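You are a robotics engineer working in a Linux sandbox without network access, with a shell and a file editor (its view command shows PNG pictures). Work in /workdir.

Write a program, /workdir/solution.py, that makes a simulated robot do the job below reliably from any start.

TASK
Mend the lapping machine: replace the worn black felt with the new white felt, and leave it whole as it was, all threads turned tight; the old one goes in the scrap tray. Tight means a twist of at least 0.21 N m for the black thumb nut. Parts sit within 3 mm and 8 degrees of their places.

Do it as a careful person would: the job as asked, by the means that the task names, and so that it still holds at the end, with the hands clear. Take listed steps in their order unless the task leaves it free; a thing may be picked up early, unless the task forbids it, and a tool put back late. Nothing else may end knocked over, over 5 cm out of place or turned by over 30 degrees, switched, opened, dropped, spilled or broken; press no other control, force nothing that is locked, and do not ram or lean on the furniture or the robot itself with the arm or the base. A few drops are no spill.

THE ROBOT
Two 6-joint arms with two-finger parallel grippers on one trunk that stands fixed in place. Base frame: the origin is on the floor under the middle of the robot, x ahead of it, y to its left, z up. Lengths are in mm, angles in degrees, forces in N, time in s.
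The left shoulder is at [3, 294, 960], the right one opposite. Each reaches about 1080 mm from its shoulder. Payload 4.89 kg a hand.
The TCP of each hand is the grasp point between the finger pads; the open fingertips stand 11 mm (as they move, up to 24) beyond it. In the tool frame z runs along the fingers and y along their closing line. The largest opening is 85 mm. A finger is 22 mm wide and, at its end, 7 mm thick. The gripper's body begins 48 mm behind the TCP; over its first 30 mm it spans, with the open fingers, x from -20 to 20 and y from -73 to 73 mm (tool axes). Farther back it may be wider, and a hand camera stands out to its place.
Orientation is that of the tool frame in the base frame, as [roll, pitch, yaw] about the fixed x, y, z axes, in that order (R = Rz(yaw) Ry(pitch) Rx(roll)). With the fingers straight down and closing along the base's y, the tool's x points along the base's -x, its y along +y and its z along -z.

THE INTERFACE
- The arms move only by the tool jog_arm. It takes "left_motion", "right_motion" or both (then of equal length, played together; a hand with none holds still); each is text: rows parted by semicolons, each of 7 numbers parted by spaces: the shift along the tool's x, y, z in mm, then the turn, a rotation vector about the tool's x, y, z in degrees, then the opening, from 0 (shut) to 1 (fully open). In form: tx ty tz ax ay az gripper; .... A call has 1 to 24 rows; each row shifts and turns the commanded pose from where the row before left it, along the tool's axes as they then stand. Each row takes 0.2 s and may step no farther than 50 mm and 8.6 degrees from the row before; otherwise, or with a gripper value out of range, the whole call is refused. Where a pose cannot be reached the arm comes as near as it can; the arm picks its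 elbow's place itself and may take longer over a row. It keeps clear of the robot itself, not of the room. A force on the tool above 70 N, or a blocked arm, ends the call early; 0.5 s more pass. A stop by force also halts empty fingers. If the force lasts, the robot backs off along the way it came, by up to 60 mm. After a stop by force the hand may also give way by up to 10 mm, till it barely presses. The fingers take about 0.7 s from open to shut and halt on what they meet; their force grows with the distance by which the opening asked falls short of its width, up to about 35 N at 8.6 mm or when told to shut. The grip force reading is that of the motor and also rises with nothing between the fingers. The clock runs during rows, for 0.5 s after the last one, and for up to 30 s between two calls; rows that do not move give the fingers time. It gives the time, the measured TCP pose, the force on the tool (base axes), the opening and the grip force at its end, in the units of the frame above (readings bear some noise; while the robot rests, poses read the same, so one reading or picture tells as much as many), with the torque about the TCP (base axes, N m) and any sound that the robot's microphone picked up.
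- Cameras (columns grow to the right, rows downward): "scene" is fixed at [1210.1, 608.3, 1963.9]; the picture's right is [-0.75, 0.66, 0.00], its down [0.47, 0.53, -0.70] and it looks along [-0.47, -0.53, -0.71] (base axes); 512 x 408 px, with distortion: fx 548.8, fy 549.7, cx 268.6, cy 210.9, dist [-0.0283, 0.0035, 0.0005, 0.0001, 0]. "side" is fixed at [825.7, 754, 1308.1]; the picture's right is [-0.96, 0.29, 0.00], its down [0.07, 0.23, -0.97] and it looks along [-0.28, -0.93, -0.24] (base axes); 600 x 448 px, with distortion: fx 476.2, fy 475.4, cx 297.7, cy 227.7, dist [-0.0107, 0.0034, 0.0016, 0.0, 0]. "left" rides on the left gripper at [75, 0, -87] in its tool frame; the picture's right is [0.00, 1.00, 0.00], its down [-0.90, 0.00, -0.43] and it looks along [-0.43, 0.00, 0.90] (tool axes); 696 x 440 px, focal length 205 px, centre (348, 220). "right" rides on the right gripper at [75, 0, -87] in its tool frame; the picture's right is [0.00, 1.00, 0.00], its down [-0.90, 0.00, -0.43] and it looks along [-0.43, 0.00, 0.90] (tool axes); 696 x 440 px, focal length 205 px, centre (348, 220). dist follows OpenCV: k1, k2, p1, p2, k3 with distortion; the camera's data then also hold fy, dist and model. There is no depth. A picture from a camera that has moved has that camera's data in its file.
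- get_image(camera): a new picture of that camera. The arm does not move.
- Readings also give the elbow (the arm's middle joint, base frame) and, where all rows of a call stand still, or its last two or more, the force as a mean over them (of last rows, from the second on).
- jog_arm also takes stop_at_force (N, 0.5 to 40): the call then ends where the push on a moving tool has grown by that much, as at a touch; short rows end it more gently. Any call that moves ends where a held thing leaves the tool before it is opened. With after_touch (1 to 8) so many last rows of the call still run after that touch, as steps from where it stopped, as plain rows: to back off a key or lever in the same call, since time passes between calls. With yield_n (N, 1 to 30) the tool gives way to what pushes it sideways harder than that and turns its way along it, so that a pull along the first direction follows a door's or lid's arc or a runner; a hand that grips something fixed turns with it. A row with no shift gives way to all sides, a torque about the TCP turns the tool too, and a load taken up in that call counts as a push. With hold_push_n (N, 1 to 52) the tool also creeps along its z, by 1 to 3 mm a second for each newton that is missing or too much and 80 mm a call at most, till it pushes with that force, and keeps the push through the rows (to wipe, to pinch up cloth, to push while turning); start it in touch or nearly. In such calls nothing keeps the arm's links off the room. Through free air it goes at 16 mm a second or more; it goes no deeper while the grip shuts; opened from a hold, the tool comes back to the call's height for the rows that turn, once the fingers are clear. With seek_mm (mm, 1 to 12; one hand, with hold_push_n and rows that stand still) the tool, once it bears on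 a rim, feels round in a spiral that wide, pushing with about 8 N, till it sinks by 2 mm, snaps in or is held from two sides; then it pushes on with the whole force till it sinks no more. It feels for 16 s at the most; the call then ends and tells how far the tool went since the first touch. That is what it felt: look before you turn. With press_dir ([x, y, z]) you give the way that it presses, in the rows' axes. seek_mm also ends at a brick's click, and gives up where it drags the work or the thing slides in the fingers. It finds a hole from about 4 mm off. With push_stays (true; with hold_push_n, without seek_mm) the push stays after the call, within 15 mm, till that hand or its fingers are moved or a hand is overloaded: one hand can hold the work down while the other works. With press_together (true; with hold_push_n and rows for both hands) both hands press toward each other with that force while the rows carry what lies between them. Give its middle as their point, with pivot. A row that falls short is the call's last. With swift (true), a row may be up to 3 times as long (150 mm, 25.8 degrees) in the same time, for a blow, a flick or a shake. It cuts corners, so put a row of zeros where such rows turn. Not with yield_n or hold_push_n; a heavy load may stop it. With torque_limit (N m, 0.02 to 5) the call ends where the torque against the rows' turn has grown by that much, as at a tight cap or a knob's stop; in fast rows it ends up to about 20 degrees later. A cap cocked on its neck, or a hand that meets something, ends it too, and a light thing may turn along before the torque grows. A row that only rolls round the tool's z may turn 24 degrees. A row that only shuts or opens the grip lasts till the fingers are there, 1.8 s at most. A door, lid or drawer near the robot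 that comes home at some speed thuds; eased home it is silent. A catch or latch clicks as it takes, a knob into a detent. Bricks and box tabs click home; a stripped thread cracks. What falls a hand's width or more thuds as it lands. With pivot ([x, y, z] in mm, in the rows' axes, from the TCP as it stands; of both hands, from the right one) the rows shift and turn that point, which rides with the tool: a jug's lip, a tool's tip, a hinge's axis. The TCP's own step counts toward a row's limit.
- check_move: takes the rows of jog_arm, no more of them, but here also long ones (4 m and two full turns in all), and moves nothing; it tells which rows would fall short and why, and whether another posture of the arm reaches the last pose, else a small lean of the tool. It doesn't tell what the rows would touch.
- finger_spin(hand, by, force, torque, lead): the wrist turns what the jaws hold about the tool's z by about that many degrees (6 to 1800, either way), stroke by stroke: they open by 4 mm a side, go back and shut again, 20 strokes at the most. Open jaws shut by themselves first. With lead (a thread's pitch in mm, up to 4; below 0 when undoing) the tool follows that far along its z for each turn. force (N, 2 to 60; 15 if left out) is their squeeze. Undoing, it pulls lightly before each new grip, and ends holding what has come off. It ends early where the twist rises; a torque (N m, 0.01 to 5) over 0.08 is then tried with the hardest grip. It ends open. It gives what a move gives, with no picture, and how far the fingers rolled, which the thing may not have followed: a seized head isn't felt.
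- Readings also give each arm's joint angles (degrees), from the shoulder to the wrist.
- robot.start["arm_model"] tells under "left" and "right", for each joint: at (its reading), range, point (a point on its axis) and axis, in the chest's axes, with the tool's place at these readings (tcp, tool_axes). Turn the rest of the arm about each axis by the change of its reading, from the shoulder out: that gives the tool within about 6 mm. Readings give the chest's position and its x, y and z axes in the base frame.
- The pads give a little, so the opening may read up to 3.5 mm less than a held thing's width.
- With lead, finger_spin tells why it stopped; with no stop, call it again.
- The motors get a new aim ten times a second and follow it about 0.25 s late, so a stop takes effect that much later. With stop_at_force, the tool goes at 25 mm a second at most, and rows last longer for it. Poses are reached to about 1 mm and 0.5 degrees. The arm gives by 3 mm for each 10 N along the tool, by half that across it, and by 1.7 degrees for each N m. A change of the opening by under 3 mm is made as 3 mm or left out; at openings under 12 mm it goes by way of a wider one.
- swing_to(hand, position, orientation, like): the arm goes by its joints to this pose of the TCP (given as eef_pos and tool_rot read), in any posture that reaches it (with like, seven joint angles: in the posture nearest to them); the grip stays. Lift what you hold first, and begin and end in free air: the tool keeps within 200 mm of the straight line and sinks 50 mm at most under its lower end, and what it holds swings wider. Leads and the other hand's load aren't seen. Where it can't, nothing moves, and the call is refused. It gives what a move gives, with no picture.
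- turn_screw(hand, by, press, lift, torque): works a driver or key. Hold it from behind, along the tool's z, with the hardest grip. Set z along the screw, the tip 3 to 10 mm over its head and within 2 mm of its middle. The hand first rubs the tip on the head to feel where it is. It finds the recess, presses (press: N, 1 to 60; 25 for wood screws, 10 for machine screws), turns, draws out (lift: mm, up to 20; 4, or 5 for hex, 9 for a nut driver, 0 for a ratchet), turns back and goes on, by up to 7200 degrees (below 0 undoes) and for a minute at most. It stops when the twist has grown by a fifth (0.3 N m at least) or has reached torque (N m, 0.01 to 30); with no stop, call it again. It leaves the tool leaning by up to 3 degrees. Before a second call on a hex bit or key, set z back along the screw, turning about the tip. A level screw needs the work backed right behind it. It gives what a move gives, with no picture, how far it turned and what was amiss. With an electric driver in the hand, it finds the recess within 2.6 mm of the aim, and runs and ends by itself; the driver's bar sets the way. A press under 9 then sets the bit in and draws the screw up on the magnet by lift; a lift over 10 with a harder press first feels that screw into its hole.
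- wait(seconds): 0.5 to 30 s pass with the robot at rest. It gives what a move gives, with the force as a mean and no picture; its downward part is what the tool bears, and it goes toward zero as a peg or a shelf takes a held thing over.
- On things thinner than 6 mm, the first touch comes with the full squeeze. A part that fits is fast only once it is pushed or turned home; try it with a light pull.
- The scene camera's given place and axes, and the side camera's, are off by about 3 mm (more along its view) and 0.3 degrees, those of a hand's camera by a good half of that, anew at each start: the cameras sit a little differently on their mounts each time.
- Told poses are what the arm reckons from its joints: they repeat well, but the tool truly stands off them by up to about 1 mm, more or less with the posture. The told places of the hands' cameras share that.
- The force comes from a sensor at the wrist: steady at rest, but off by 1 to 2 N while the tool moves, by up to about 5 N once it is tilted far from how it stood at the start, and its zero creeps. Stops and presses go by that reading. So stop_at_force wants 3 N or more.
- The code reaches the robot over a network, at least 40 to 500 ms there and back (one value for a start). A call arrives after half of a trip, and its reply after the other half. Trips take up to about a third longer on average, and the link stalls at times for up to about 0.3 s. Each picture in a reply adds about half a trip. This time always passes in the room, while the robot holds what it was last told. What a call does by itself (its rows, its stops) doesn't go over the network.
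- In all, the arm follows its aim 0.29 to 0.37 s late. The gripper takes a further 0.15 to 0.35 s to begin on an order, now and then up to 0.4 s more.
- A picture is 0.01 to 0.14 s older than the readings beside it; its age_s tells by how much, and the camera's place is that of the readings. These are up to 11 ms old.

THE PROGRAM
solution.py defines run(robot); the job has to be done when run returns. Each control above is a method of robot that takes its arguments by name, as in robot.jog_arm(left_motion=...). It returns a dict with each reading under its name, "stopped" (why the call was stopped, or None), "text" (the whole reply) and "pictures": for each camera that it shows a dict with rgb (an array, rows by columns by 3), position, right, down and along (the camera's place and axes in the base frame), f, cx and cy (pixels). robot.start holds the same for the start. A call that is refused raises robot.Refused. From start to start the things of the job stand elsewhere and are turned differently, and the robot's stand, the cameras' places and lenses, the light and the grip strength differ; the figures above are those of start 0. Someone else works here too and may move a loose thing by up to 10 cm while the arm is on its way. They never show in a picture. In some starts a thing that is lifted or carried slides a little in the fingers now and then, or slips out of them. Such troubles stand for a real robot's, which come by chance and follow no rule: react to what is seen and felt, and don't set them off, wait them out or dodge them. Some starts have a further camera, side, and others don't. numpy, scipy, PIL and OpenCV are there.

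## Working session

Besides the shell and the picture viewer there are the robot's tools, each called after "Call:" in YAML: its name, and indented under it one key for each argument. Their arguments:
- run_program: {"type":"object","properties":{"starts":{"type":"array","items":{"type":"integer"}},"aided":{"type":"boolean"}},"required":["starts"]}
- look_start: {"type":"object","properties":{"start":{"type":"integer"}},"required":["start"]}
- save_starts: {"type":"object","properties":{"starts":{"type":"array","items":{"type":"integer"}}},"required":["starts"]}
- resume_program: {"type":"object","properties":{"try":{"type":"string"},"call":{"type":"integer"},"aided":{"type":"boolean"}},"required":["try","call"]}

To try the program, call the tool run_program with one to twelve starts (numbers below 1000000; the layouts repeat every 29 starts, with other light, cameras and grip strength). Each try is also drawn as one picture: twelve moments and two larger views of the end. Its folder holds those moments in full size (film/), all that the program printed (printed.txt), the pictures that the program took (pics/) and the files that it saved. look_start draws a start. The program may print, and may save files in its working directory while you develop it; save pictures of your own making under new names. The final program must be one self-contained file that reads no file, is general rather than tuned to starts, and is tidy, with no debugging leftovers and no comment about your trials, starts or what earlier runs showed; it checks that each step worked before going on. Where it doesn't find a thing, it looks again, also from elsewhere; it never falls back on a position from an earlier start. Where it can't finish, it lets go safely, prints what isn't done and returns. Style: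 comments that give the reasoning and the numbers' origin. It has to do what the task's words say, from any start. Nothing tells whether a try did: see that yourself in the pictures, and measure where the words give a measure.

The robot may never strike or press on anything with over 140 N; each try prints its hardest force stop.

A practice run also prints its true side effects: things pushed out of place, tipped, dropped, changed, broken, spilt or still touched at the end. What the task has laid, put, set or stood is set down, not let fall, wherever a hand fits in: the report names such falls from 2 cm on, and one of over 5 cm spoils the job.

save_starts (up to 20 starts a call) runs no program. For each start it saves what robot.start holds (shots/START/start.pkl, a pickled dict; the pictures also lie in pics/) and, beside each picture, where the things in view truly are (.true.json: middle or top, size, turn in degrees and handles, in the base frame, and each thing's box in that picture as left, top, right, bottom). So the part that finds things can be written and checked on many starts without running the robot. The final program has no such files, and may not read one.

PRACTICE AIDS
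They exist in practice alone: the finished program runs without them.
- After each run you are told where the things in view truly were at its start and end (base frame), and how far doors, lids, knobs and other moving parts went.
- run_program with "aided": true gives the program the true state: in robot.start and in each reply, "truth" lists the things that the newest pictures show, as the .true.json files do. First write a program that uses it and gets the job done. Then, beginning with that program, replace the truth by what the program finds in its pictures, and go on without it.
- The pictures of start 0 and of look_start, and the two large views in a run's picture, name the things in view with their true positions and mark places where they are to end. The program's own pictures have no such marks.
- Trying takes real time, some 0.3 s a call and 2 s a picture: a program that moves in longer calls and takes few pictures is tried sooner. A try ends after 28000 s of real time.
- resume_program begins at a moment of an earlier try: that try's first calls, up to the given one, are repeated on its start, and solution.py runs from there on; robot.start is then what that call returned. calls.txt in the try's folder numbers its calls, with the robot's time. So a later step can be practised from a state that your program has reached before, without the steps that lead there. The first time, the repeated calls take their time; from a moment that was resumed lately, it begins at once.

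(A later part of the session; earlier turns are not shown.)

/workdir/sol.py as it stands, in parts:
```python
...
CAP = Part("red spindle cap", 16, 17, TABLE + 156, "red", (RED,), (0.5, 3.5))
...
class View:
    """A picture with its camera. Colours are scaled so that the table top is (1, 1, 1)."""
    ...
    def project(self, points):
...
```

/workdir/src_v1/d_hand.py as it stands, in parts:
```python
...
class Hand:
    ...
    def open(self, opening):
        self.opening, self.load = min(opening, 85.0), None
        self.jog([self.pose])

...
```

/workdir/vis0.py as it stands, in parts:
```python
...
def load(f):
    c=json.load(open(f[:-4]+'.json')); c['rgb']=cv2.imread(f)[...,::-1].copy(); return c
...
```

Call:
run_program:
  starts: [54,55,56,57,58,59]
  aided: true

```text
start 54: the program ran to its end; ended at 1890 s after 429 calls; force stops 0; side effects: lm flange on the floor; picture: runs/023_start54/film.png
truly, at the start (base frame, mm): lapping machine middle [668.0, -266.0, 1022.0], turned -84.0 degrees; white felt middle [692.0, -91.0, 947.0], turned -92.0 degrees; yellow cotton mop middle [668.0, -266.0, 1059.0], turned -84.0 degrees; clamp flange middle [668.0, -266.0, 1071.0], turned -84.0 degrees; black thumb nut middle [668.0, -266.0, 1083.0], turned -84.0 degrees; red spindle cap middle [668.0, -266.0, 1104.0], turned -84.0 degrees; worn black felt middle [668.0, -266.0, 1029.0], turned -84.0 degrees; scrap tray top [726.0, 80.0, 944.0], turned -86.0 degrees
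truly, at the end (base frame, mm): lapping machine middle [668.0, -266.0, 1022.0], turned -84.0 degrees; white felt middle [668.0, -265.0, 1029.0], turned -107.0 degrees; yellow cotton mop middle [668.0, -266.0, 1059.0], turned -83.0 degrees; clamp flange middle [-668.0, 1499.0, 18.0], turned -50.0 degrees; black thumb nut middle [630.0, -121.0, 947.0], turned -150.0 degrees; red spindle cap middle [569.0, -200.0, 948.0], turned -86.0 degrees; worn black felt middle [726.0, 80.0, 951.0], turned -38.0 degrees; scrap tray top [726.0, 80.0, 944.0], turned -86.0 degrees; bench scale tare button middle [834.0, -90.0, 959.0], slid to -0.0 (shut 0.0, open 2.0); scrap tray middle [726.0, 80.0, 952.0], turned -86.0 degrees; polishing cloth middle [908.0, -247.0, 941.0], its own corners [[808.0, -143.0, 941.0], [802.0, -341.0, 941.0], [1001.0, -347.0, 941.0], [1007.0, -150.0, 941.0]], 100% lying open; bench scale middle [920.0, -35.0, 949.0], turned -90.0 degrees; ink pad middle [885.0, 113.0, 948.0], turned -90.0 degrees
truly, parts that move: bench scale tare button slides from 0 (shut) to 2 (open) mm: -0 at the start, -0 to -0 on the way, -0 at the end
INJECTED drop; looking again
  acer seen 0 true 180 off 1
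INJECTED drop; looking again
  ange seen 90 true 90 off 2143
the clamp flange has tumbled to where the hand cannot turn it; looking again
  ange seen 90 true 90 off 2143
the clamp flange has tumbled to where the hand cannot turn it; looking again
  ange seen 90 true 90 off 2131
the clamp flange has tumbled to where the hand cannot turn it; looking again
the clamp flange is not where it seemed to be; looking again
  ange seen 90 true 90 off 2131
the clamp flange has tumbled to where the hand cannot turn it; looking again
the clamp flange is not where it seemed to be; looking again
Stopped: all attempts with the clamp flange have failed. Still to do: fit the clamp flange, fit the black thumb nut, fit the red spindle cap.
calls 429

start 55: the program ran to its end; ended at 2242 s after 810 calls; force stops 0; side effects: lm cap on the floor; picture: runs/023_start55/film.png
truly, at the start (base frame, mm): lapping machine middle [767.0, -128.0, 1022.0], turned -84.0 degrees; white felt middle [757.0, -12.0, 947.0], turned -113.0 degrees; brass spacer middle [767.0, -128.0, 1044.0], turned -84.0 degrees; yellow cotton mop middle [767.0, -128.0, 1059.0], turned -84.0 degrees; clamp flange middle [767.0, -128.0, 1071.0], turned -84.0 degrees; black thumb nut middle [767.0, -128.0, 1083.0], turned -84.0 degrees; red spindle cap middle [767.0, -128.0, 1104.0], turned -84.0 degrees; worn black felt middle [767.0, -128.0, 1029.0], turned -84.0 degrees; scrap tray top [723.0, 118.0, 944.0], turned -99.0 degrees
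truly, at the end (base frame, mm): lapping machine middle [767.0, -128.0, 1022.0], turned -84.0 degrees; white felt middle [767.0, -127.0, 1029.0], turned -56.0 degrees; brass spacer middle [767.0, -128.0, 1044.0], turned 28.0 degrees; yellow cotton mop middle [767.0, -128.0, 1059.0], turned -89.0 degrees; clamp flange middle [767.0, -127.0, 1071.0], turned 28.0 degrees; black thumb nut middle [767.0, -128.0, 1083.0], turned -89.0 degrees; red spindle cap middle [327.0, -198.0, 8.0], turned 128.0 degrees; worn black felt middle [722.0, 118.0, 951.0], turned -66.0 degrees; scrap tray top [723.0, 118.0, 944.0], turned -99.0 degrees; scrap tray middle [723.0, 118.0, 952.0], turned -99.0 degrees; bench scale tare button middle [884.0, -40.0, 959.0], slid to -0.0 (shut 0.0, open 2.0); ink pad middle [935.0, 163.0, 948.0], turned -90.0 degrees; bench scale middle [970.0, 15.0, 949.0], turned -90.0 degrees; tan leather gift tag middle [875.0, 265.0, 941.0], turned -90.0 degrees; polishing cloth middle [958.0, -197.0, 941.0], its own corners [[858.0, -93.0, 941.0], [852.0, -291.0, 941.0], [1051.0, -297.0, 941.0], [1057.0, -100.0, 941.0]], 100% lying open; pink leather gift tag middle [927.0, 265.0, 941.0], turned -90.0 degrees
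truly, parts that move: bench scale tare button slides from 0 (shut) to 2 (open) mm: -0 at the start, -0 to -0 on the way, -0 at the end
the brass spacer has slipped out of the fingers; looking again
INJECTED drop; looking again
  acer seen 0 true 180 off 1
INJECTED drop; looking again
  ange seen 0 true 180 off 1
   nut seen 0 true 0 off 0 (flipping)
   nut seen 90 true 90 off 1 (flipping)
   nut seen 90 true 90 off 1 (flipping)
   nut seen 180 true 180 off 1 (flipping)
INJECTED flip; looking again
   nut seen 180 true 180 off 1
   nut seen 90 true 90 off 1
   nut seen 90 true 90 off 1
   nut seen 0 true 0 off 1
INJECTED drop; looking again
   nut seen 0 true 0 off 1
   cap seen 0 true 0 off 0 (flipping)
   cap seen 90 true 90 off 0 (flipping)
   cap seen 90 true 90 off 1 (flipping)
   cap seen 180 true 180 off 1 (flipping)
INJECTED flip; looking again
   cap seen 180 true 180 off 1
   cap seen 90 true 90 off 1
the red spindle cap has slipped out of the fingers; looking again
   cap seen 0 true 0 off 1
the red spindle cap has slipped out of the fingers; looking again
the red spindle cap is not where it seemed to be; looking again
the red spindle cap was not found; looking again
the red spindle cap is not where it seemed to be; looking again
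the red spindle cap was not found; looking again
Stopped: all attempts with the red spindle cap have failed. Still to do: fit the red spindle cap.
calls 810

start 56: the program ran to its end; ended at 2133 s after 871 calls; force stops 0; side effects: none; picture: runs/023_start56/film.png
truly, at the start (base frame, mm): lapping machine middle [775.0, -97.0, 1022.0], turned -108.0 degrees; white felt middle [796.0, 12.0, 947.0], turned -111.0 degrees; brass spacer middle [775.0, -97.0, 1044.0], turned -108.0 degrees; yellow cotton mop middle [775.0, -97.0, 1059.0], turned -108.0 degrees; clamp flange middle [775.0, -97.0, 1071.0], turned -108.0 degrees; black thumb nut middle [775.0, -97.0, 1083.0], turned -108.0 degrees; red spindle cap middle [775.0, -97.0, 1104.0], turned -108.0 degrees; worn black felt middle [775.0, -97.0, 1029.0], turned -108.0 degrees; scrap tray top [698.0, 182.0, 944.0], turned -94.0 degrees
truly, at the end (base frame, mm): lapping machine middle [775.0, -97.0, 1022.0], turned -108.0 degrees; white felt middle [775.0, -97.0, 1029.0], turned -31.0 degrees; brass spacer middle [776.0, -97.0, 1044.0], turned -152.0 degrees; yellow cotton mop middle [775.0, -97.0, 1059.0], turned -105.0 degrees; clamp flange middle [775.0, -96.0, 1071.0], turned 41.0 degrees; black thumb nut middle [775.0, -97.0, 1083.0], turned 175.0 degrees; red spindle cap middle [775.0, -97.0, 1104.0], turned 58.0 degrees; worn black felt middle [699.0, 180.0, 951.0], turned -78.0 degrees; scrap tray top [698.0, 182.0, 944.0], turned -94.0 degrees; scrap tray middle [698.0, 182.0, 952.0], turned -94.0 degrees; bench scale tare button middle [934.0, 10.0, 959.0], slid to -0.0 (shut 0.0, open 2.0); ink pad middle [985.0, 213.0, 948.0], turned -90.0 degrees; bench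 scale middle [1020.0, 65.0, 949.0], turned -90.0 degrees; tan leather gift tag middle [925.0, 315.0, 941.0], turned -90.0 degrees; polishing cloth middle [1008.0, -147.0, 941.0], its own corners [[908.0, -43.0, 941.0], [902.0, -241.0, 941.0], [1101.0, -247.0, 941.0], [1107.0, -50.0, 941.0]], 100% lying open; pink leather gift tag middle [977.0, 315.0, 941.0], turned -90.0 degrees
truly, parts that move: bench scale tare button slides from 0 (shut) to 2 (open) mm: -0 at the start, -0 to -0 on the way, -0 at the end
the fingers missed the brass spacer; looking again
  acer seen 0 true 0 off 2
INJECTED drop; looking again
  ange seen 0 true 180 off 1
   nut seen 0 true 0 off 1 (flipping)
   nut seen 90 true 90 off 1 (flipping)
   nut seen 90 true 90 off 1 (flipping)
   nut seen 180 true 180 off 1 (flipping)
INJECTED flip; looking again
   nut seen 180 true 180 off 1
   nut seen 90 true 90 off 2
   nut seen 90 true 90 off 1
   nut seen 0 true 0 off 2
INJECTED drop; looking again
   nut seen 180 true 180 off 2
   nut seen 90 true 90 off 1
   nut seen 90 true 90 off 1
   nut seen 0 true 0 off 2
   cap seen 0 true 0 off 1 (flipping)
   cap seen 90 true 90 off 1 (flipping)
   cap seen 90 true 90 off 2 (flipping)
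   cap seen 180 true 180 off 2 (flipping)
INJECTED flip; looking again
   cap seen 180 true 180 off 2
   cap seen 90 true 90 off 2
   cap seen 90 true 90 off 2
   cap seen 0 true 0 off 1
INJECTED drop; looking again
   cap seen 90 true 90 off 1
   cap seen 90 true 90 off 1
   cap seen 90 true 90 off 1
   cap seen 0 true 0 off 1
calls 871

start 57: the program ran to its end; ended at 2143 s after 855 calls; force stops 0; side effects: none; picture: runs/023_start57/film.png
truly, at the start (base frame, mm): lapping machine middle [764.0, -139.0, 1022.0], turned -97.0 degrees; white felt middle [707.0, -37.0, 947.0], turned -72.0 degrees; brass spacer middle [764.0, -139.0, 1044.0], turned -97.0 degrees; yellow cotton mop middle [764.0, -139.0, 1059.0], turned -97.0 degrees; clamp flange middle [764.0, -139.0, 1071.0], turned -97.0 degrees; black thumb nut middle [764.0, -139.0, 1083.0], turned -97.0 degrees; red spindle cap middle [764.0, -139.0, 1104.0], turned -97.0 degrees; worn black felt middle [764.0, -139.0, 1029.0], turned -97.0 degrees; scrap tray top [753.0, 178.0, 944.0], turned -115.0 degrees
truly, at the end (base frame, mm): lapping machine middle [764.0, -139.0, 1022.0], turned -97.0 degrees; white felt middle [765.0, -138.0, 1029.0], turned -30.0 degrees; brass spacer middle [764.0, -139.0, 1044.0], turned 47.0 degrees; yellow cotton mop middle [764.0, -138.0, 1059.0], turned -101.0 degrees; clamp flange middle [764.0, -139.0, 1071.0], turned 81.0 degrees; black thumb nut middle [764.0, -139.0, 1083.0], turned -150.0 degrees; red spindle cap middle [764.0, -139.0, 1104.0], turned -1.0 degrees; worn black felt middle [750.0, 175.0, 951.0], turned -86.0 degrees; scrap tray top [753.0, 178.0, 944.0], turned -115.0 degrees; bench scale tare button middle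 [884.0, 10.0, 959.0], slid to -0.0 (shut 0.0, open 2.0); scrap tray middle [753.0, 178.0, 952.0], turned -115.0 degrees; bench scale middle [970.0, 65.0, 949.0], turned -90.0 degrees; polishing cloth middle [958.0, -147.0, 941.0], its own corners [[858.0, -43.0, 941.0], [852.0, -241.0, 941.0], [1051.0, -247.0, 941.0], [1057.0, -50.0, 941.0]], 100% lying open; ink pad middle [935.0, 213.0, 948.0], turned -90.0 degrees; tan leather gift tag middle [875.0, 315.0, 941.0], turned -90.0 degrees; pink leather gift tag middle [927.0, 315.0, 941.0], turned -90.0 degrees
truly, parts that move: bench scale tare button slides from 0 (shut) to 2 (open) mm: -0 at the start, -0 to -0 on the way, -0 at the end
INJECTED drop; looking again
  acer seen 0 true 0 off 1
INJECTED drop; looking again
  ange seen 0 true 0 off 2
   nut seen 0 true 0 off 1 (flipping)
   nut seen 90 true 90 off 2 (flipping)
   nut seen 90 true 90 off 1 (flipping)
   nut seen 180 true 180 off 2 (flipping)
INJECTED flip; looking again
   nut seen 180 true 180 off 2
   nut seen 90 true 90 off 1
   nut seen 90 true 90 off 1
   nut seen 0 true 0 off 1
INJECTED drop; looking again
   nut seen 0 true 0 off 1
   cap seen 0 true 0 off 1 (flipping)
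   cap seen 90 true 90 off 2 (flipping)
   cap seen 90 true 90 off 2 (flipping)
   cap seen 90 true 90 off 1 (flipping)
   cap seen 180 true 180 off 2 (flipping)
INJECTED flip; looking again
   cap seen 180 true 180 off 1
   cap seen 90 true 90 off 2
   cap seen 90 true 90 off 2
   cap seen 0 true 0 off 1
INJECTED drop; looking again
   cap seen 90 true 90 off 2
   cap seen 0 true 0 off 2
calls 855

start 58: the program ran to its end; ended at 1172 s after 353 calls; force stops 0; side effects: none; picture: runs/023_start58/film.png
truly, at the start (base frame, mm): lapping machine middle [814.0, -178.0, 1022.0], turned -123.0 degrees; white felt middle [804.0, -47.0, 947.0], turned -108.0 degrees; brass spacer middle [814.0, -178.0, 1044.0], turned -123.0 degrees; yellow cotton mop middle [814.0, -178.0, 1059.0], turned -123.0 degrees; clamp flange middle [814.0, -178.0, 1071.0], turned -123.0 degrees; black thumb nut middle [814.0, -178.0, 1083.0], turned -123.0 degrees; red spindle cap middle [814.0, -178.0, 1104.0], turned -123.0 degrees; worn black felt middle [814.0, -178.0, 1029.0], turned -123.0 degrees; scrap tray top [810.0, 144.0, 944.0], turned -114.0 degrees
truly, at the end (base frame, mm): lapping machine middle [814.0, -178.0, 1022.0], turned -123.0 degrees; white felt middle [815.0, -178.0, 1029.0], turned -58.0 degrees; brass spacer middle [810.0, -83.0, 952.0], turned 87.0 degrees; yellow cotton mop middle [771.0, 40.0, 947.0], turned -107.0 degrees; clamp flange middle [721.0, -90.0, 945.0], turned -125.0 degrees; black thumb nut middle [731.0, -260.0, 947.0], turned -179.0 degrees; red spindle cap middle [741.0, -30.0, 948.0], turned -112.0 degrees; worn black felt middle [814.0, 145.0, 951.0], turned -112.0 degrees; scrap tray top [810.0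, 144.0, 944.0], turned -114.0 degrees; scrap tray middle [810.0, 144.0, 952.0], turned -114.0 degrees; bench scale tare button middle [984.0, -40.0, 959.0], slid to -0.0 (shut 0.0, open 2.0); bench scale middle [1070.0, 15.0, 949.0], turned -90.0 degrees; ink pad middle [1035.0, 163.0, 948.0], turned -90.0 degrees; polishing cloth middle [1058.0, -197.0, 941.0], its own corners [[958.0, -93.0, 941.0], [952.0, -291.0, 941.0], [1151.0, -297.0, 941.0], [1157.0, -100.0, 941.0]], 100% lying open; tan leather gift tag middle [975.0, 265.0, 941.0], turned -90.0 degrees
truly, parts that move: bench scale tare button slides from 0 (shut) to 2 (open) mm: -0 at the start, -0 to -0 on the way, -0 at the end
INJECTED drop; looking again
  acer seen 90 true 90 off 1
the brass spacer has tumbled to where the hand cannot turn it; looking again
  acer seen 90 true 90 off 1
the brass spacer has tumbled to where the hand cannot turn it; looking again
the brass spacer is not where it seemed to be; looking again
the brass spacer is not where it seemed to be; looking again
the brass spacer is not where it seemed to be; looking again
the brass spacer is not where it seemed to be; looking again
Stopped: all attempts with the brass spacer have failed. Still to do: fit the brass spacer, fit the yellow cotton mop, fit the clamp flange, fit the black thumb nut, fit the red spindle cap.
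calls 353

start 59: the program ran to its end; ended at 3305 s after 1324 calls; force stops 0; side effects: none; picture: runs/023_start59/film.png
truly, at the start (base frame, mm): lapping machine middle [700.0, -189.0, 1022.0], turned -120.0 degrees; white felt middle [693.0, -40.0, 947.0], turned -99.0 degrees; brass spacer middle [700.0, -189.0, 1044.0], turned -120.0 degrees; yellow cotton mop middle [700.0, -189.0, 1059.0], turned -120.0 degrees; clamp flange middle [700.0, -189.0, 1071.0], turned -120.0 degrees; black thumb nut middle [700.0, -189.0, 1083.0], turned -120.0 degrees; red spindle cap middle [700.0, -189.0, 1104.0], turned -120.0 degrees; worn black felt middle [700.0, -189.0, 1029.0], turned -120.0 degrees; scrap tray top [655.0, 132.0, 944.0], turned -80.0 degrees
truly, at the end (base frame, mm): lapping machine middle [700.0, -189.0, 1022.0], turned -120.0 degrees; white felt middle [699.0, -189.0, 1029.0], turned -70.0 degrees; brass spacer middle [699.0, -189.0, 1044.0], turned 131.0 degrees; yellow cotton mop middle [699.0, -189.0, 1059.0], turned -116.0 degrees; clamp flange middle [699.0, -189.0, 1071.0], turned 30.0 degrees; black thumb nut middle [700.0, -189.0, 1083.0], turned 133.0 degrees; red spindle cap middle [700.0, -189.0, 1104.0], turned 77.0 degrees; worn black felt middle [660.0, 134.0, 951.0], turned -75.0 degrees; scrap tray top [655.0, 132.0, 944.0], turned -80.0 degrees; bench scale tare button middle [834.0, -40.0, 959.0], slid to -0.0 (shut 0.0, open 2.0); scrap tray middle [655.0, 132.0, 952.0], turned -80.0 degrees; bench scale middle [920.0, 15.0, 949.0], turned -90.0 degrees; polishing cloth middle [908.0, -197.0, 941.0], its own corners [[808.0, -93.0, 941.0], [802.0, -291.0, 941.0], [1001.0, -297.0, 941.0],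 [1007.0, -100.0, 941.0]], 100% lying open; ink pad middle [885.0, 163.0, 948.0], turned -90.0 degrees; tan leather gift tag middle [825.0, 265.0, 941.0], turned -90.0 degrees
truly, parts that move: bench scale tare button slides from 0 (shut) to 2 (open) mm: -0 at the start, -0 to -0 on the way, -0 at the end
INJECTED drop; looking again
  acer seen 90 true 90 off 1
  acer seen 90 true 90 off 0
  acer seen 0 true 0 off 1
INJECTED drop; looking again
  ange seen 0 true 0 off 0
   nut seen 0 true 0 off 0 (flipping)
   nut seen 90 true 90 off 1 (flipping)
   nut seen 90 true 90 off 0 (flipping)
   nut seen 180 true 180 off 1 (flipping)
INJECTED flip; looking again
   nut seen 180 true 180 off 0
   nut seen 90 true 90 off 1
   nut seen 90 true 90 off 0
   nut seen 0 true 0 off 1
INJECTED drop; looking again
   nut seen 0 true 0 off 1
the black thumb nut is not where it was; looking again
   nut seen 0 true 0 off 0
   cap seen 180 true 0 off 0 (flipping)
INJECTED flip; looking again
   cap seen 0 true 0 off 0
INJECTED drop; looking again
   cap seen 180 true 180 off 1
   cap seen 90 true 90 off 1
   cap seen 90 true 90 off 0
   cap seen 180 true 0 off 0
   cap seen 90 true 90 off 1
   cap seen 180 true 0 off 0
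   cap seen 90 true 90 off 1
the red spindle cap does not stay upright; looking again
   cap seen 180 true 0 off 0
   cap seen 90 true 90 off 0
   cap seen 180 true 0 off 1
   cap seen 90 true 90 off 0
   cap seen 180 true 0 off 1
   cap seen 90 true 90 off 1
   cap seen 180 true 0 off 0
the red spindle cap does not stay upright; looking again
   cap seen 90 true 90 off 0
   cap seen 180 true 0 off 1
   cap seen 90 true 90 off 1
   cap seen 180 true 0 off 0
   cap seen 90 true 90 off 0
   cap seen 180 true 0 off 1
   cap seen 90 true 90 off 1
the red spindle cap does not stay upright; looking again
   cap seen 180 true 0 off 1
   cap seen 90 true 90 off 1
   cap seen 180 true 0 off 1
   cap seen 90 true 90 off 1
   cap seen 180 true 0 off 1
   cap seen 90 true 90 off 1
   cap seen 0 true 0 off 1
calls 1324
```

```bash
cd /workdir && grep -n "slipped" runs/023_start55/log.txt; grep -n -B25 -A8 "!! grip\|!! stand_up" runs/023_start55/log.txt | cut -c1-200 | sed -n 1,130p
```

```text
277:!! lift_off the brass spacer has slipped out of the fingers
278:!! take_off the brass spacer has slipped out of the fingers
1275:!! stand_up the red spindle cap has slipped out of the fingers
1276:!! recover the red spindle cap has slipped out of the fingers
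1325:!! pick the red spindle cap has slipped out of the fingers
1250-  = route [ 649.95  -79.8  1033.85 -101.4    -0.  ] [ 650.   -80.  1004.    18.6    0. ] 85.00 None -> ([ 648.57  -79.89 1036.95  -92.12    2.14] [ 653.01  -77.32 1029.88   15.29   -0.  ] [ 650. 
1251-   #664 t1685 r2  [648.9, -80.5, 1037.4] j6 112 F [1.0, 0.3, -0.6] Mz -0.01 w 85.2  
1252-   #665 t1690 r21  [652.3, -77.7, 1030.0] j6 4 F [0.4, 0.6, -0.1] Mz 0.0 w 85.2  
1253-   #666 t1692 r3  [650.0, -79.5, 1004.2] j6 0 F [0.4, 1.0, -0.1] Mz 0.01 w 85.2  
1254-   #667 look right
1255-  = route [ 650.    -79.75 1004.1    18.5    -0.1 ] [ 650.   -80.  1004.   138.6    0. ] 85.00 None -> ([ 631.17  -66.65 1010.25   44.98    8.71] [ 617.67  -46.08 1008.52   92.48   19.04] [ 650. 
1256-   #668 t1695 r6  [631.3, -66.9, 1010.3] j6 -26 F [0.0, 0.4, 0.3] Mz -0.02 w 85.2  
1257-   #669 t1698 r10  [617.9, -46.5, 1008.8] j6 -76 F [-0.8, 1.4, 0.0] Mz -0.06 w 85.2  
1258-   #670 t1701 r10  [649.7, -80.2, 1003.1] j6 -120 F [0.2, 0.8, -0.1] Mz 0.0 w 85.2  
1259-   #671 look right
1260-  = close_views -> (. . .) (3.0s)
1261-  = find_posture cap [650. -80. 940.] -> ([644.3 -81.2 940. ] [ 0.17 -0.98 -0.  ]) (2.0s)
1262-  = turning cap [ 0.17 -0.98 -0.  ] -> ([643.29 -77.69 968.63 -74.    15.  ] [ 631.56 -183.3   968.63  115.32   15.  ] (cap [ 3.88  0.   28.59] 15)) (0.7s)
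1263-  = route [ 649.85  -80.1  1003.55  138.65    0.1 ] [ 643.29  -77.69 1010.63  -74.     15.  ] 30 None -> ([ 643.29  -77.69 1010.63  -74.     15.  ]) (0.0s)
1264-   #672 t1710 r24  [646.0, -77.9, 1007.7] j6 16 F [0.1, -0.4, 0.1] Mz -0.01 w 30.4  
1265-   #673 t1714 r17  [643.4, -77.9, 1010.3] j6 99 F [2.0, -0.1, -0.6] Mz -0.07 w 30.4  
1266-> grip cap [643.29 -77.69 968.63 -74.    15.  ]
1267-   #674 t1717 r9 {'stop_at_force': 5} [643.2, -78.1, 968.9] j6 99 F [1.7, 0.0, -0.4] Mz -0.05 w 30.4  
1268-   #675 t1719 r1  [643.2, -78.1, 969.0] j6 99 F [1.5, -0.3, -0.2] Mz -0.04 w 16.0  
1269-   #676 t1720 r3  [643.5, -78.1, 1010.4] j6 99 F [1.7, 0.0, -0.7] Mz -0.08 w 16.0  
1270-  = route [ 643.4   -77.9  1010.51  -74.08   15.05] [ 631.56 -183.3  1010.63  115.32   15.  ] 16 (cap [ 3.88  0.   28.59] 15) -> ([ 631.56 -183.3  1010.63  115.32   15.  ]) (0.0s)
1271-   #677 t1726 r24  [634.8, -153.8, 1010.6] j6 -54 F [-0.6, 1.1, -0.4] Mz -0.07 w 16.0  
1272-   #678 t1728 r13  [633.4, -167.8, 1009.9] j6 -82 F [-0.6, 1.5, -0.3] Mz -0.04 w 0.0 hand): the held thing left the tool; the comma 
1273-   #679 t1729 r1  [633.5, -167.7, 1010.0] j6 -82 F [-0.6, 1.4, -0.4] Mz -0.05 w 30.0  
1274-> let_go
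1275:!! stand_up the red spindle cap has slipped out of the fingers
1276-!! recover the red spindle cap has slipped out of the fingers
1277-> recover cap
1278-> back_off
1279-> survey cap
1280-  = route [ 633.4  -167.8  1009.9    88.05   15.2 ] [ 633.4  -167.8  1154.     11.39    0.  ] 85.00 None -> ([ 633.4  -167.8  1154.     11.39    0.  ]) (0.0s)
1281-   #680 t1733 r16  [633.2, -167.6, 1154.2] j6 -0 F [0.2, 1.3, -0.3] Mz -0.01 w 84.8  
1282-   #681 look right
1283-      TRUE red spindle cap [623.0, -198.0, 948.0] yaw 146.0 tilt 0
--
1477-  = find_round cap [ 766.83 -127.93 1096.  ] 1.50 -> ([ 766.83 -127.93 1096.  ] 0.00) (0.0s)
1478-  = find_round cap [ 766.83 -127.93 1096.  ] 1.50 -> ([ 766.83 -127.93 1096.  ] 0.00) (0.0s)
1479-  = find_round cap [ 766.83 -127.93 1096.  ] 1.50 -> ([ 766.83 -127.93 1096.  ] 0.00) (0.0s)
1480-  = find_round cap [ 766.83 -127.93 1096.  ] 1.50 -> ([ 766.83 -127.93 1096.  ] 0.00) (0.0s)
1481-  = find_round cap [ 766.83 -127.93 1096.  ] 1.50 -> ([ 766.83 -127.93 1096.  ] 0.00) (0.0s)
1482-  = find_round cap [ 766.83 -127.93 1096.  ] 1.50 -> ([ 766.83 -127.93 1096.  ] 0.00) (0.0s)
1483-  = find_round cap [ 766.83 -127.93 1096.  ] 1.50 -> ([ 766.83 -127.93 1096.  ] 0.00) (0.0s)
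1484-  = find_round cap [ 766.83 -127.93 1096.  ] 1.50 -> ([ 766.83 -127.93 1096.  ] 0.00) (0.0s)
1485-  = find_round cap [ 766.83 -127.93 1096.  ] 1.50 -> ([ 766.83 -127.93 1096.  ] 0.00) (0.0s)
1486-  = find_round cap [ 766.83 -127.93 1096.  ] 1.50 -> ([ 766.83 -127.93 1096.  ] 0.00) (0.0s)
1487-  = search -> True (1.9s)
1488-> stand_up cap
1489-> close_views [774.  66. 940.]
1490-  = route [ 529.14    8.78 1153.85   30.38   -0.  ] [ 713.07   24.53 1004.    -95.52    0.  ] 85.00 None -> ([ 713.07   24.53 1004.    -95.52    0.  ]) (0.0s)
1491-   #722 t1882 r24  [712.6, 24.6, 1004.6] j6 120 F [0.2, 0.6, -0.7] Mz -0.01 w 85.2  
1492-   #723 t1883 r1  [713.6, 24.5, 1004.5] j6 120 F [0.3, 0.5, -0.3] Mz -0.01 w 85.2  
1493-   #724 look right
1494-  = route [ 713.33   24.51 1004.25  -95.51    0.05] [ 713.07   24.53 1004.     24.48    0.  ] 85.00 None -> ([ 713.07   24.53 1004.     24.48    0.  ]) (0.0s)
1495-   #725 t1890 r24  [713.4, 24.5, 1004.2] j6 -0 F [0.4, 0.7, -0.6] Mz -0.02 w 85.2  
1496-   #726 look right
1497-  = route [ 713.23   24.51 1004.1    24.54    0.  ] [ 713.07   24.53 1004.    144.48    0.  ] 85.00 None -> ([ 713.07   24.53 1004.    144.48    0.  ]) (0.0s)
1498-   #727 t1896 r24  [713.4, 24.4, 1004.3] j6 -120 F [0.3, 0.4, -0.5] Mz 0.0 w 85.2  
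1499-   #728 look right
1500-  = close_views -> (. . .) (0.3s)
1501-!! find_posture the red spindle cap is not where it seemed to be
1502:!! stand_up the red spindle cap is not where it seemed to be
1503-!! recover the red spindle cap is not where it seemed to be
1504-> recover cap
1505-> back_off
1506-   #729 t1899 r1 {'stop_at_force': 12} [713.3, 24.5, 1008.1] j6 -120 F [0.1, 0.7, -0.6] Mz -0.03 w 85.2  
1507-> survey cap
1508-  = route [ 713.23   24.46 1008.    144.34    0.  ] [ 713.15   24.41 1154.     24.47    0.  ] 85.00 None -> ([ 713.15   24.41 1154.     24.47    0.  ]) (0.0s)
1509-   #730 t1904 r24  [713.5, 24.4, 1153.8] j6 -0 F [0.1, 1.0, -0.4] Mz -0.03 w 85.2  
1510-   #731 look right
--
1818-> search list cap 0.27
1819-  = find_round cap [ 766.83 -127.93 1096.  ] 1.50 -> ([ 766.83 -127.93 1096.  ] 0.00) (0.0s)
1820-  = find_round cap [ 766.83 -127.93 1096.  ] 1.50 -> ([ 766.83 -127.93 1096.  ] 0.00) (0.0s)
1821-  = find_round cap [ 766.83 -127.93 1096.  ] 1.50 -> ([ 766.83 -127.93 1096.  ] 0.00) (0.0s)
1822-  = find_round cap [ 766.83 -127.93 1096.  ] 1.50 -> ([ 766.83 -127.93 1096.  ] 0.00) (0.0s)
1823-  = find_round cap [ 766.83 -127.93 1096.  ] 1.50 -> ([ 766.83 -127.93 1096.  ] 0.00) (0.0s)
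1824-  = find_round cap [ 766.83 -127.93 1096.  ] 1.50 -> ([ 766.83 -127.93 1096.  ] 0.00) (0.0s)
1825-  = find_round cap [ 766.83 -127.93 1096.  ] 1.50 -> ([ 766.83 -127.93 1096.  ] 0.00) (0.0s)
1826-  = find_round cap [ 766.83 -127.93 1096.  ] 1.50 -> ([ 766.83 -127.93 1096.  ] 0.00) (0.0s)
1827-  = find_round cap [ 766.83 -127.93 1096.  ] 1.50 -> ([ 766.83 -127.93 1096.  ] 0.00) (0.0s)
1828-  = find_round cap [ 766.83 -127.93 1096.  ] 1.50 -> ([ 766.83 -127.93 1096.  ] 0.00) (0.0s)
1829-  = search -> True (3.4s)
1830-> stand_up cap
1831-> close_views [788. 150. 940.]
1832-  = route [ 528.09    8.53 1154.05   30.23   -0.1 ] [ 682.02   67.02 1004.    -91.71    0.  ] 85.00 None -> ([ 682.02   67.02 1004.    -91.71    0.  ]) (0.0s)
1833-   #779 t2118 r24  [682.3, 67.6, 1004.9] j6 120 F [0.5, 0.4, 0.0] Mz 0.0 w 85.2  
1834-   #780 look right
1835-  = route [ 682.16   67.31 1004.45  -91.6    -0.  ] [ 682.02   67.02 1004.     28.29    0.  ] 85.00 None -> ([ 682.02   67.02 1004.     28.29    0.  ]) (0.0s)
1836-   #781 t2125 r24  [682.5, 67.3, 1004.8] j6 -0 F [-0.2, 0.4, -1.0] Mz -0.01 w 85.2  
1837-   #782 look right
1838-  = route [ 682.26   67.16 1004.4    28.4     0.05] [ 682.02   67.02 1004.    148.29    0.  ] 85.00 None -> ([ 682.02   67.02 1004.    148.29    0.  ]) (0.0s)
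1839-   #783 t2131 r24  [682.2, 67.2, 1004.5] j6 -120 F [0.1, 0.5, -0.3] Mz -0.02 w 85.2  
1840-   #784 look right
1841-  = close_views -> (. . .) (0.3s)
1842-!! find_posture the red spindle cap is not where it seemed to be
1843:!! stand_up the red spindle cap is not where it seemed to be
1844-!! recover the red spindle cap is not where it seemed to be
1845-> recover cap
1846-> back_off
1847-   #785 t2133 r1 {'stop_at_force': 12} [682.6, 67.0, 1008.2] j6 -120 F [0.2, 0.6, -0.8] Mz -0.02 w 85.2  
1848-> survey cap
1849-  = route [ 682.11   67.11 1008.    148.1     0.  ] [ 682.01   67.03 1154.     28.3     0.  ] 85.00 None -> ([ 682.01   67.03 1154.     28.3     0.  ]) (0.0s)
1850-   #786 t2139 r24  [682.1, 68.0, 1154.3] j6 -0 F [-0.1, 0.8, -0.7] Mz 0.0 w 85.2  
1851-   #787 look right
```

```bash
cd /workdir && cat t21.py; cat t24.py; ls runs/02[123]_*/tumble.pkl
```

```text
import pickle,sys,cv2,numpy as np,time
import sol
from sol import *
np.set_printoptions(precision=2,suppress=True)
P={p.name:p for p in STACK+(OLD_FELT,NEW_FELT)}
sol.best_of=lambda f:f
for run in sys.argv[1:]:
  for d in pickle.load(open(run+'/tumble.pkl','rb')):
    if not d['truth']: continue
    part=P[d['part']]; t=d['truth']; views=[View(p,d['mount']) for p in d['close']]
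    t0=time.time(); fits=find_posture(views,part,at(t['centre'],TABLE)+[3.3,-2.2,0]); b=best_of(fits)
    up=fits[0][2]; inv=max([f[2] for f in fits if f[1][2]<-.5]+[0]); ly=best_of(f for f in fits if abs(f[1][2])<.5)
    opp=max([f[2] for f in fits if f[1]@ly[1]<-.7]+[0])
    ang=np.degrees(np.arctan2(ly[1][1],ly[1][0]))
    ok=abs(np.degrees(np.arccos(b[1][2]))-t['tilt'])<20 or (part in (SPACER,FLANGE) and t['tilt']>170 and b[1][2]>.5)
    print(part.name[-6:],'tilt %3d'%t['tilt'],'| up %.2f inv %.2f lie %.2f (opp %.2f)'%(up,inv,ly[2],opp),'dang %4.0f'%((ang-t['yaw']+90+180)%360-180) if 70<t['tilt']<110 else '         ','err',b[0][:2]-t['centre'][:2],'' if ok else 'WRONG')
import pickle,sys,time
from sol import *
np.set_printoptions(precision=2,suppress=True)
P={p.name:p for p in STACK+(OLD_FELT,NEW_FELT)}
for run in sys.argv[1:]:
  for d in pickle.load(open(run+'/tumble.pkl','rb')):
    if not d['truth']: continue
    part=P[d['part']]; t=d['truth']; far=[View(p,d['mount']) for p in d['far']]
    b=Bench(d['spindle']); b.housing_yaw=d['hyaw']; b.tray=d['tray']; b.tray_yaw=d['tray_yaw']; b.places={P[k]:v for k,v in d['places'].items()}
    g=b.ground(part); doubt=0.2*((d['to_edge']==0)|(g>TABLE)); t0=time.time()
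    place,sc=find_loose(far,part,g,doubt); dt=time.time()-t0
    away=np.linalg.norm(MAP_XY-t['centre'][:2],axis=-1)<25
    g2=g.copy(); g2[away]=np.nan
    p2,s2=find_loose(far,part,g2,doubt)
    print(part.name[-6:],t['tilt'],'off %.0f sc %.2f | false %.2f at'%(np.linalg.norm(place[:2]-t['centre'][:2]),sc,s2),p2[:2],'%.1fs'%dt)
runs/021_start52/tumble.pkl
runs/021_start53/tumble.pkl
runs/022_start53/tumble.pkl
runs/022_start54/tumble.pkl
runs/022_start55/tumble.pkl
runs/022_start56/tumble.pkl
runs/023_start54/tumble.pkl
runs/023_start55/tumble.pkl
runs/023_start56/tumble.pkl
runs/023_start57/tumble.pkl
runs/023_start58/tumble.pkl
runs/023_start59/tumble.pkl
```

```bash
cd /workdir && sed -n 1283,1345p runs/023_start55/log.txt | cut -c1-190; cat > t25.py <<'EOF'
import pickle,sys,cv2,numpy as np,glob
from sol import *
rows=[]
for run in sorted(glob.glob('runs/02[123]_*/tumble.pkl')):
  seen=set()
  for d in pickle.load(open(run,'rb')):
    t=d['truth']
    if not t or d['part']!=CAP.name or 20<t['tilt']<160 or t['centre'][2]<900: continue
    if t['tilt']>90 in seen: continue
    key=t['tilt']>90
    if key in seen: continue
    seen.add(key)
    row=[]
    for p in d['close']:
      v=View(p,d['mount']); c=v.project(np.array(t['centre'],float)); 
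      im=cv2.getRectSubPix(np.asarray(p['rgb'],np.uint8),(50,50),tuple(map(float,c)))
      im=cv2.resize(im,(150,150),interpolation=cv2.INTER_CUBIC); row.append(im)
    r=np.hstack(row); cv2.putText(r,'%s %d'%(run[5:16],t['tilt']),(2,12),0,0.45,(0,0,255),1); rows.append(r)
while len(rows)%3: rows.append(rows[0]*0)
cv2.imwrite('v/caps.png',np.vstack([np.hstack(rows[i:i+3]) for i in range(0,len(rows),3)])[...,::-1])
EOF
python3 t25.py
```

```text
      TRUE red spindle cap [623.0, -198.0, 948.0] yaw 146.0 tilt 0
> check_machine .
  = find_round plate [ 766.83 -127.93 1002.  ] 130 -> ([ 765.53 -128.53 1002.  ] 0.51) (0.1s)
  = check_machine -> True (0.1s)
  = find_tray -> ([722. 118.] 80.00 0.72) (1.6s)
  = route [ 633.3  -167.7  1154.1    11.49   -0.05] [ 633.4  -167.8  1154.   -108.61    0.  ] 85.00 None -> ([ 633.4  -167.8  1154.   -108.61    0.  ]) (0.0s)
   #682 t1741 r24  [633.2, -167.6, 1153.8] j6 120 F [0.3, 1.0, -0.7] Mz 0.0 w 84.8  
   #683 look right
> check_machine .
  = find_round plate [ 766.83 -127.93 1002.  ] 130 -> ([ 766.53 -128.13 1002.  ] 0.57) (0.1s)
  = check_machine -> True (0.1s)
  = find_tray -> ([ 530. -230.] 0.00 0.18) (1.4s)
> search (. .) cap 0.42
  = find_round cap [ 766.83 -127.93 1096.  ] 1.50 -> ([ 766.83 -127.93 1096.  ] 0.00) (0.0s)
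  = find_round cap [ 766.83 -127.93 1096.  ] 1.50 -> ([ 766.83 -127.93 1096.  ] 0.00) (0.0s)
  = search -> True (0.7s)
> stand_up cap
> close_views [ 622. -198.  940.]
  = route [ 633.3  -167.7  1153.9  -108.56   -0.05] [ 622.   -198.   1004.   -111.26    0.  ] 85.00 None -> ([ 622.   -198.   1004.   -111.26    0.  ]) (0.0s)
   #684 t1747 r6  [621.7, -198.2, 1004.2] j6 120 F [-0.1, 0.5, -0.2] Mz 0.0 w 84.8  
   #685 look right
  = route [ 621.85 -198.1  1004.1  -111.33   -0.05] [ 622.   -198.   1004.      8.74    0.  ] 85.00 None -> ([ 622.   -198.   1004.      8.74    0.  ]) (0.0s)
   #686 t1753 r24  [621.7, -197.9, 1004.3] j6 0 F [0.4, 0.6, -0.1] Mz -0.01 w 84.8  
   #687 look right
  = route [ 621.85 -197.95 1004.15    8.62    0.15] [ 622.   -198.   1004.    128.74    0.  ] 85.00 None -> ([ 622.   -198.   1004.    128.74    0.  ]) (0.0s)
   #688 t1759 r24  [621.7, -197.8, 1004.0] j6 -120 F [0.3, 0.9, -0.2] Mz -0.01 w 84.8  
   #689 look right
  = close_views -> (. . .) (0.2s)
  = find_posture cap [ 622. -198.  940.] -> ([ 622.  -198.6  940. ] [0. 0. 1.]) (1.2s)
> pick cap
  = turning cap [-0. -0. -1.] -> ([ 612.14 -200.11  967.32    8.68   45.  ] [647.18 -61.39 957.97  98.6  -45.  ] (cap [ 0.6   0.   26.01] -45)) (1.2s)
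  = route [ 621.85 -197.9  1004.    128.72   -0.  ] [ 612.14 -200.11 1009.32    8.68   45.  ] 30 None -> ([ 612.14 -200.11 1009.32    8.68   45.  ]) (0.0s)
   #690 t1768 r24  [612.0, -200.0, 1009.8] j6 -1 F [-0.1, -0.7, 0.1] Mz 0.05 w 30.4  
   #691 t1769 r1  [611.9, -199.8, 1009.8] j6 -0 F [-0.2, -0.9, 0.0] Mz 0.06 w 30.4  
> grip cap [ 612.14 -200.11  967.32    8.68   45.  ]
   #692 t1772 r9 {'stop_at_force': 5} [612.3, -200.0, 967.9] j6 0 F [-0.2, -0.7, 0.1] Mz 0.05 w 30.4  
   #693 t1773 r1  [612.2, -200.0, 967.8] j6 0 F [-0.2, -0.4, -0.1] Mz 0.01 w 16.0  
   #694 t1775 r3  [612.7, -199.9, 1009.3] j6 0 F [-0.3, -1.0, -0.7] Mz 0.06 w 16.0  
  = route [ 612.42 -200.   1009.31    8.58   45.  ] [647.18 -61.39 999.97  98.6  -45.  ] 16 (cap [ 0.6   0.   26.01] -45) -> ([ 606.67 -191.73 1015.33   14.94   45.  ] [ 641.4   -67.12 1004.
   #695 t1777 r2  [606.1, -191.8, 1015.6] j6 -6 F [-0.9, -0.6, -0.8] Mz 0.04 w 16.0  
   #696 t1779 r24  [611.7, -173.3, 1014.0] j6 -18 F [-0.3, -0.4, 0.4] Mz -0.01 w 0.0 hand): the held thing left the tool; the comma heard: thud
   #697 t1781 r1  [611.6, -173.3, 1014.1] j6 -18 F [-0.9, -0.4, 0.3] Mz -0.03 w 30.0  heard: thud
!! pick the red spindle cap has slipped out of the fingers
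> recover cap
> back_off
> survey cap
  = route [ 611.7  -173.3  1014.     27.55   31.6 ] [ 611.7  -173.3  1154.     11.28    0.  ] 85.00 None -> ([ 611.7  -173.3  1154.     11.28    0.  ]) (0.0s)
   #698 t1783 r7  [611.1, -173.1, 1154.2] j6 0 F [0.6, 0.9, -0.6] Mz -0.01 w 85.2  
   #699 look right
      TRUE red spindle cap [327.0, -198.0, 8.0] yaw 128.0 tilt 90
> check_machine .
  = find_round plate [ 766.83 -127.93 1002.  ] 130 -> ([ 765.83 -128.73 1002.  ] 0.50) (0.1s)
  = check_machine -> True (0.1s)
  = find_tray -> ([722. 118.] 80.00 0.70) (1.3s)
  = route [ 611.4  -173.2  1154.1    11.14    0.1 ] [ 611.7  -173.3  1154.   -108.72    0.  ] 85.00 None -> ([ 611.7  -173.3  1154.   -108.72    0.  ]) (0.0s)
   #700 t1791 r24  [611.5, -173.0, 1154.0] j6 120 F [0.2, 0.4, -0.2] Mz 0.0 w 85.2  
   #701 look right
> check_machine .
  = find_round plate [ 766.83 -127.93 1002.  ] 130 -> ([ 766.33 -128.43 1002.  ] 0.58) (0.1s)
  = check_machine -> True (0.1s)
  = find_tray -> ([ 530. -234.] 0.00 0.18) (1.4s)
> search (. .) cap 0.42
  = find_round cap [ 766.83 -127.93 1096.  ] 1.50 -> ([ 766.83 -127.93 1096.  ] 0.00) (0.0s)
```

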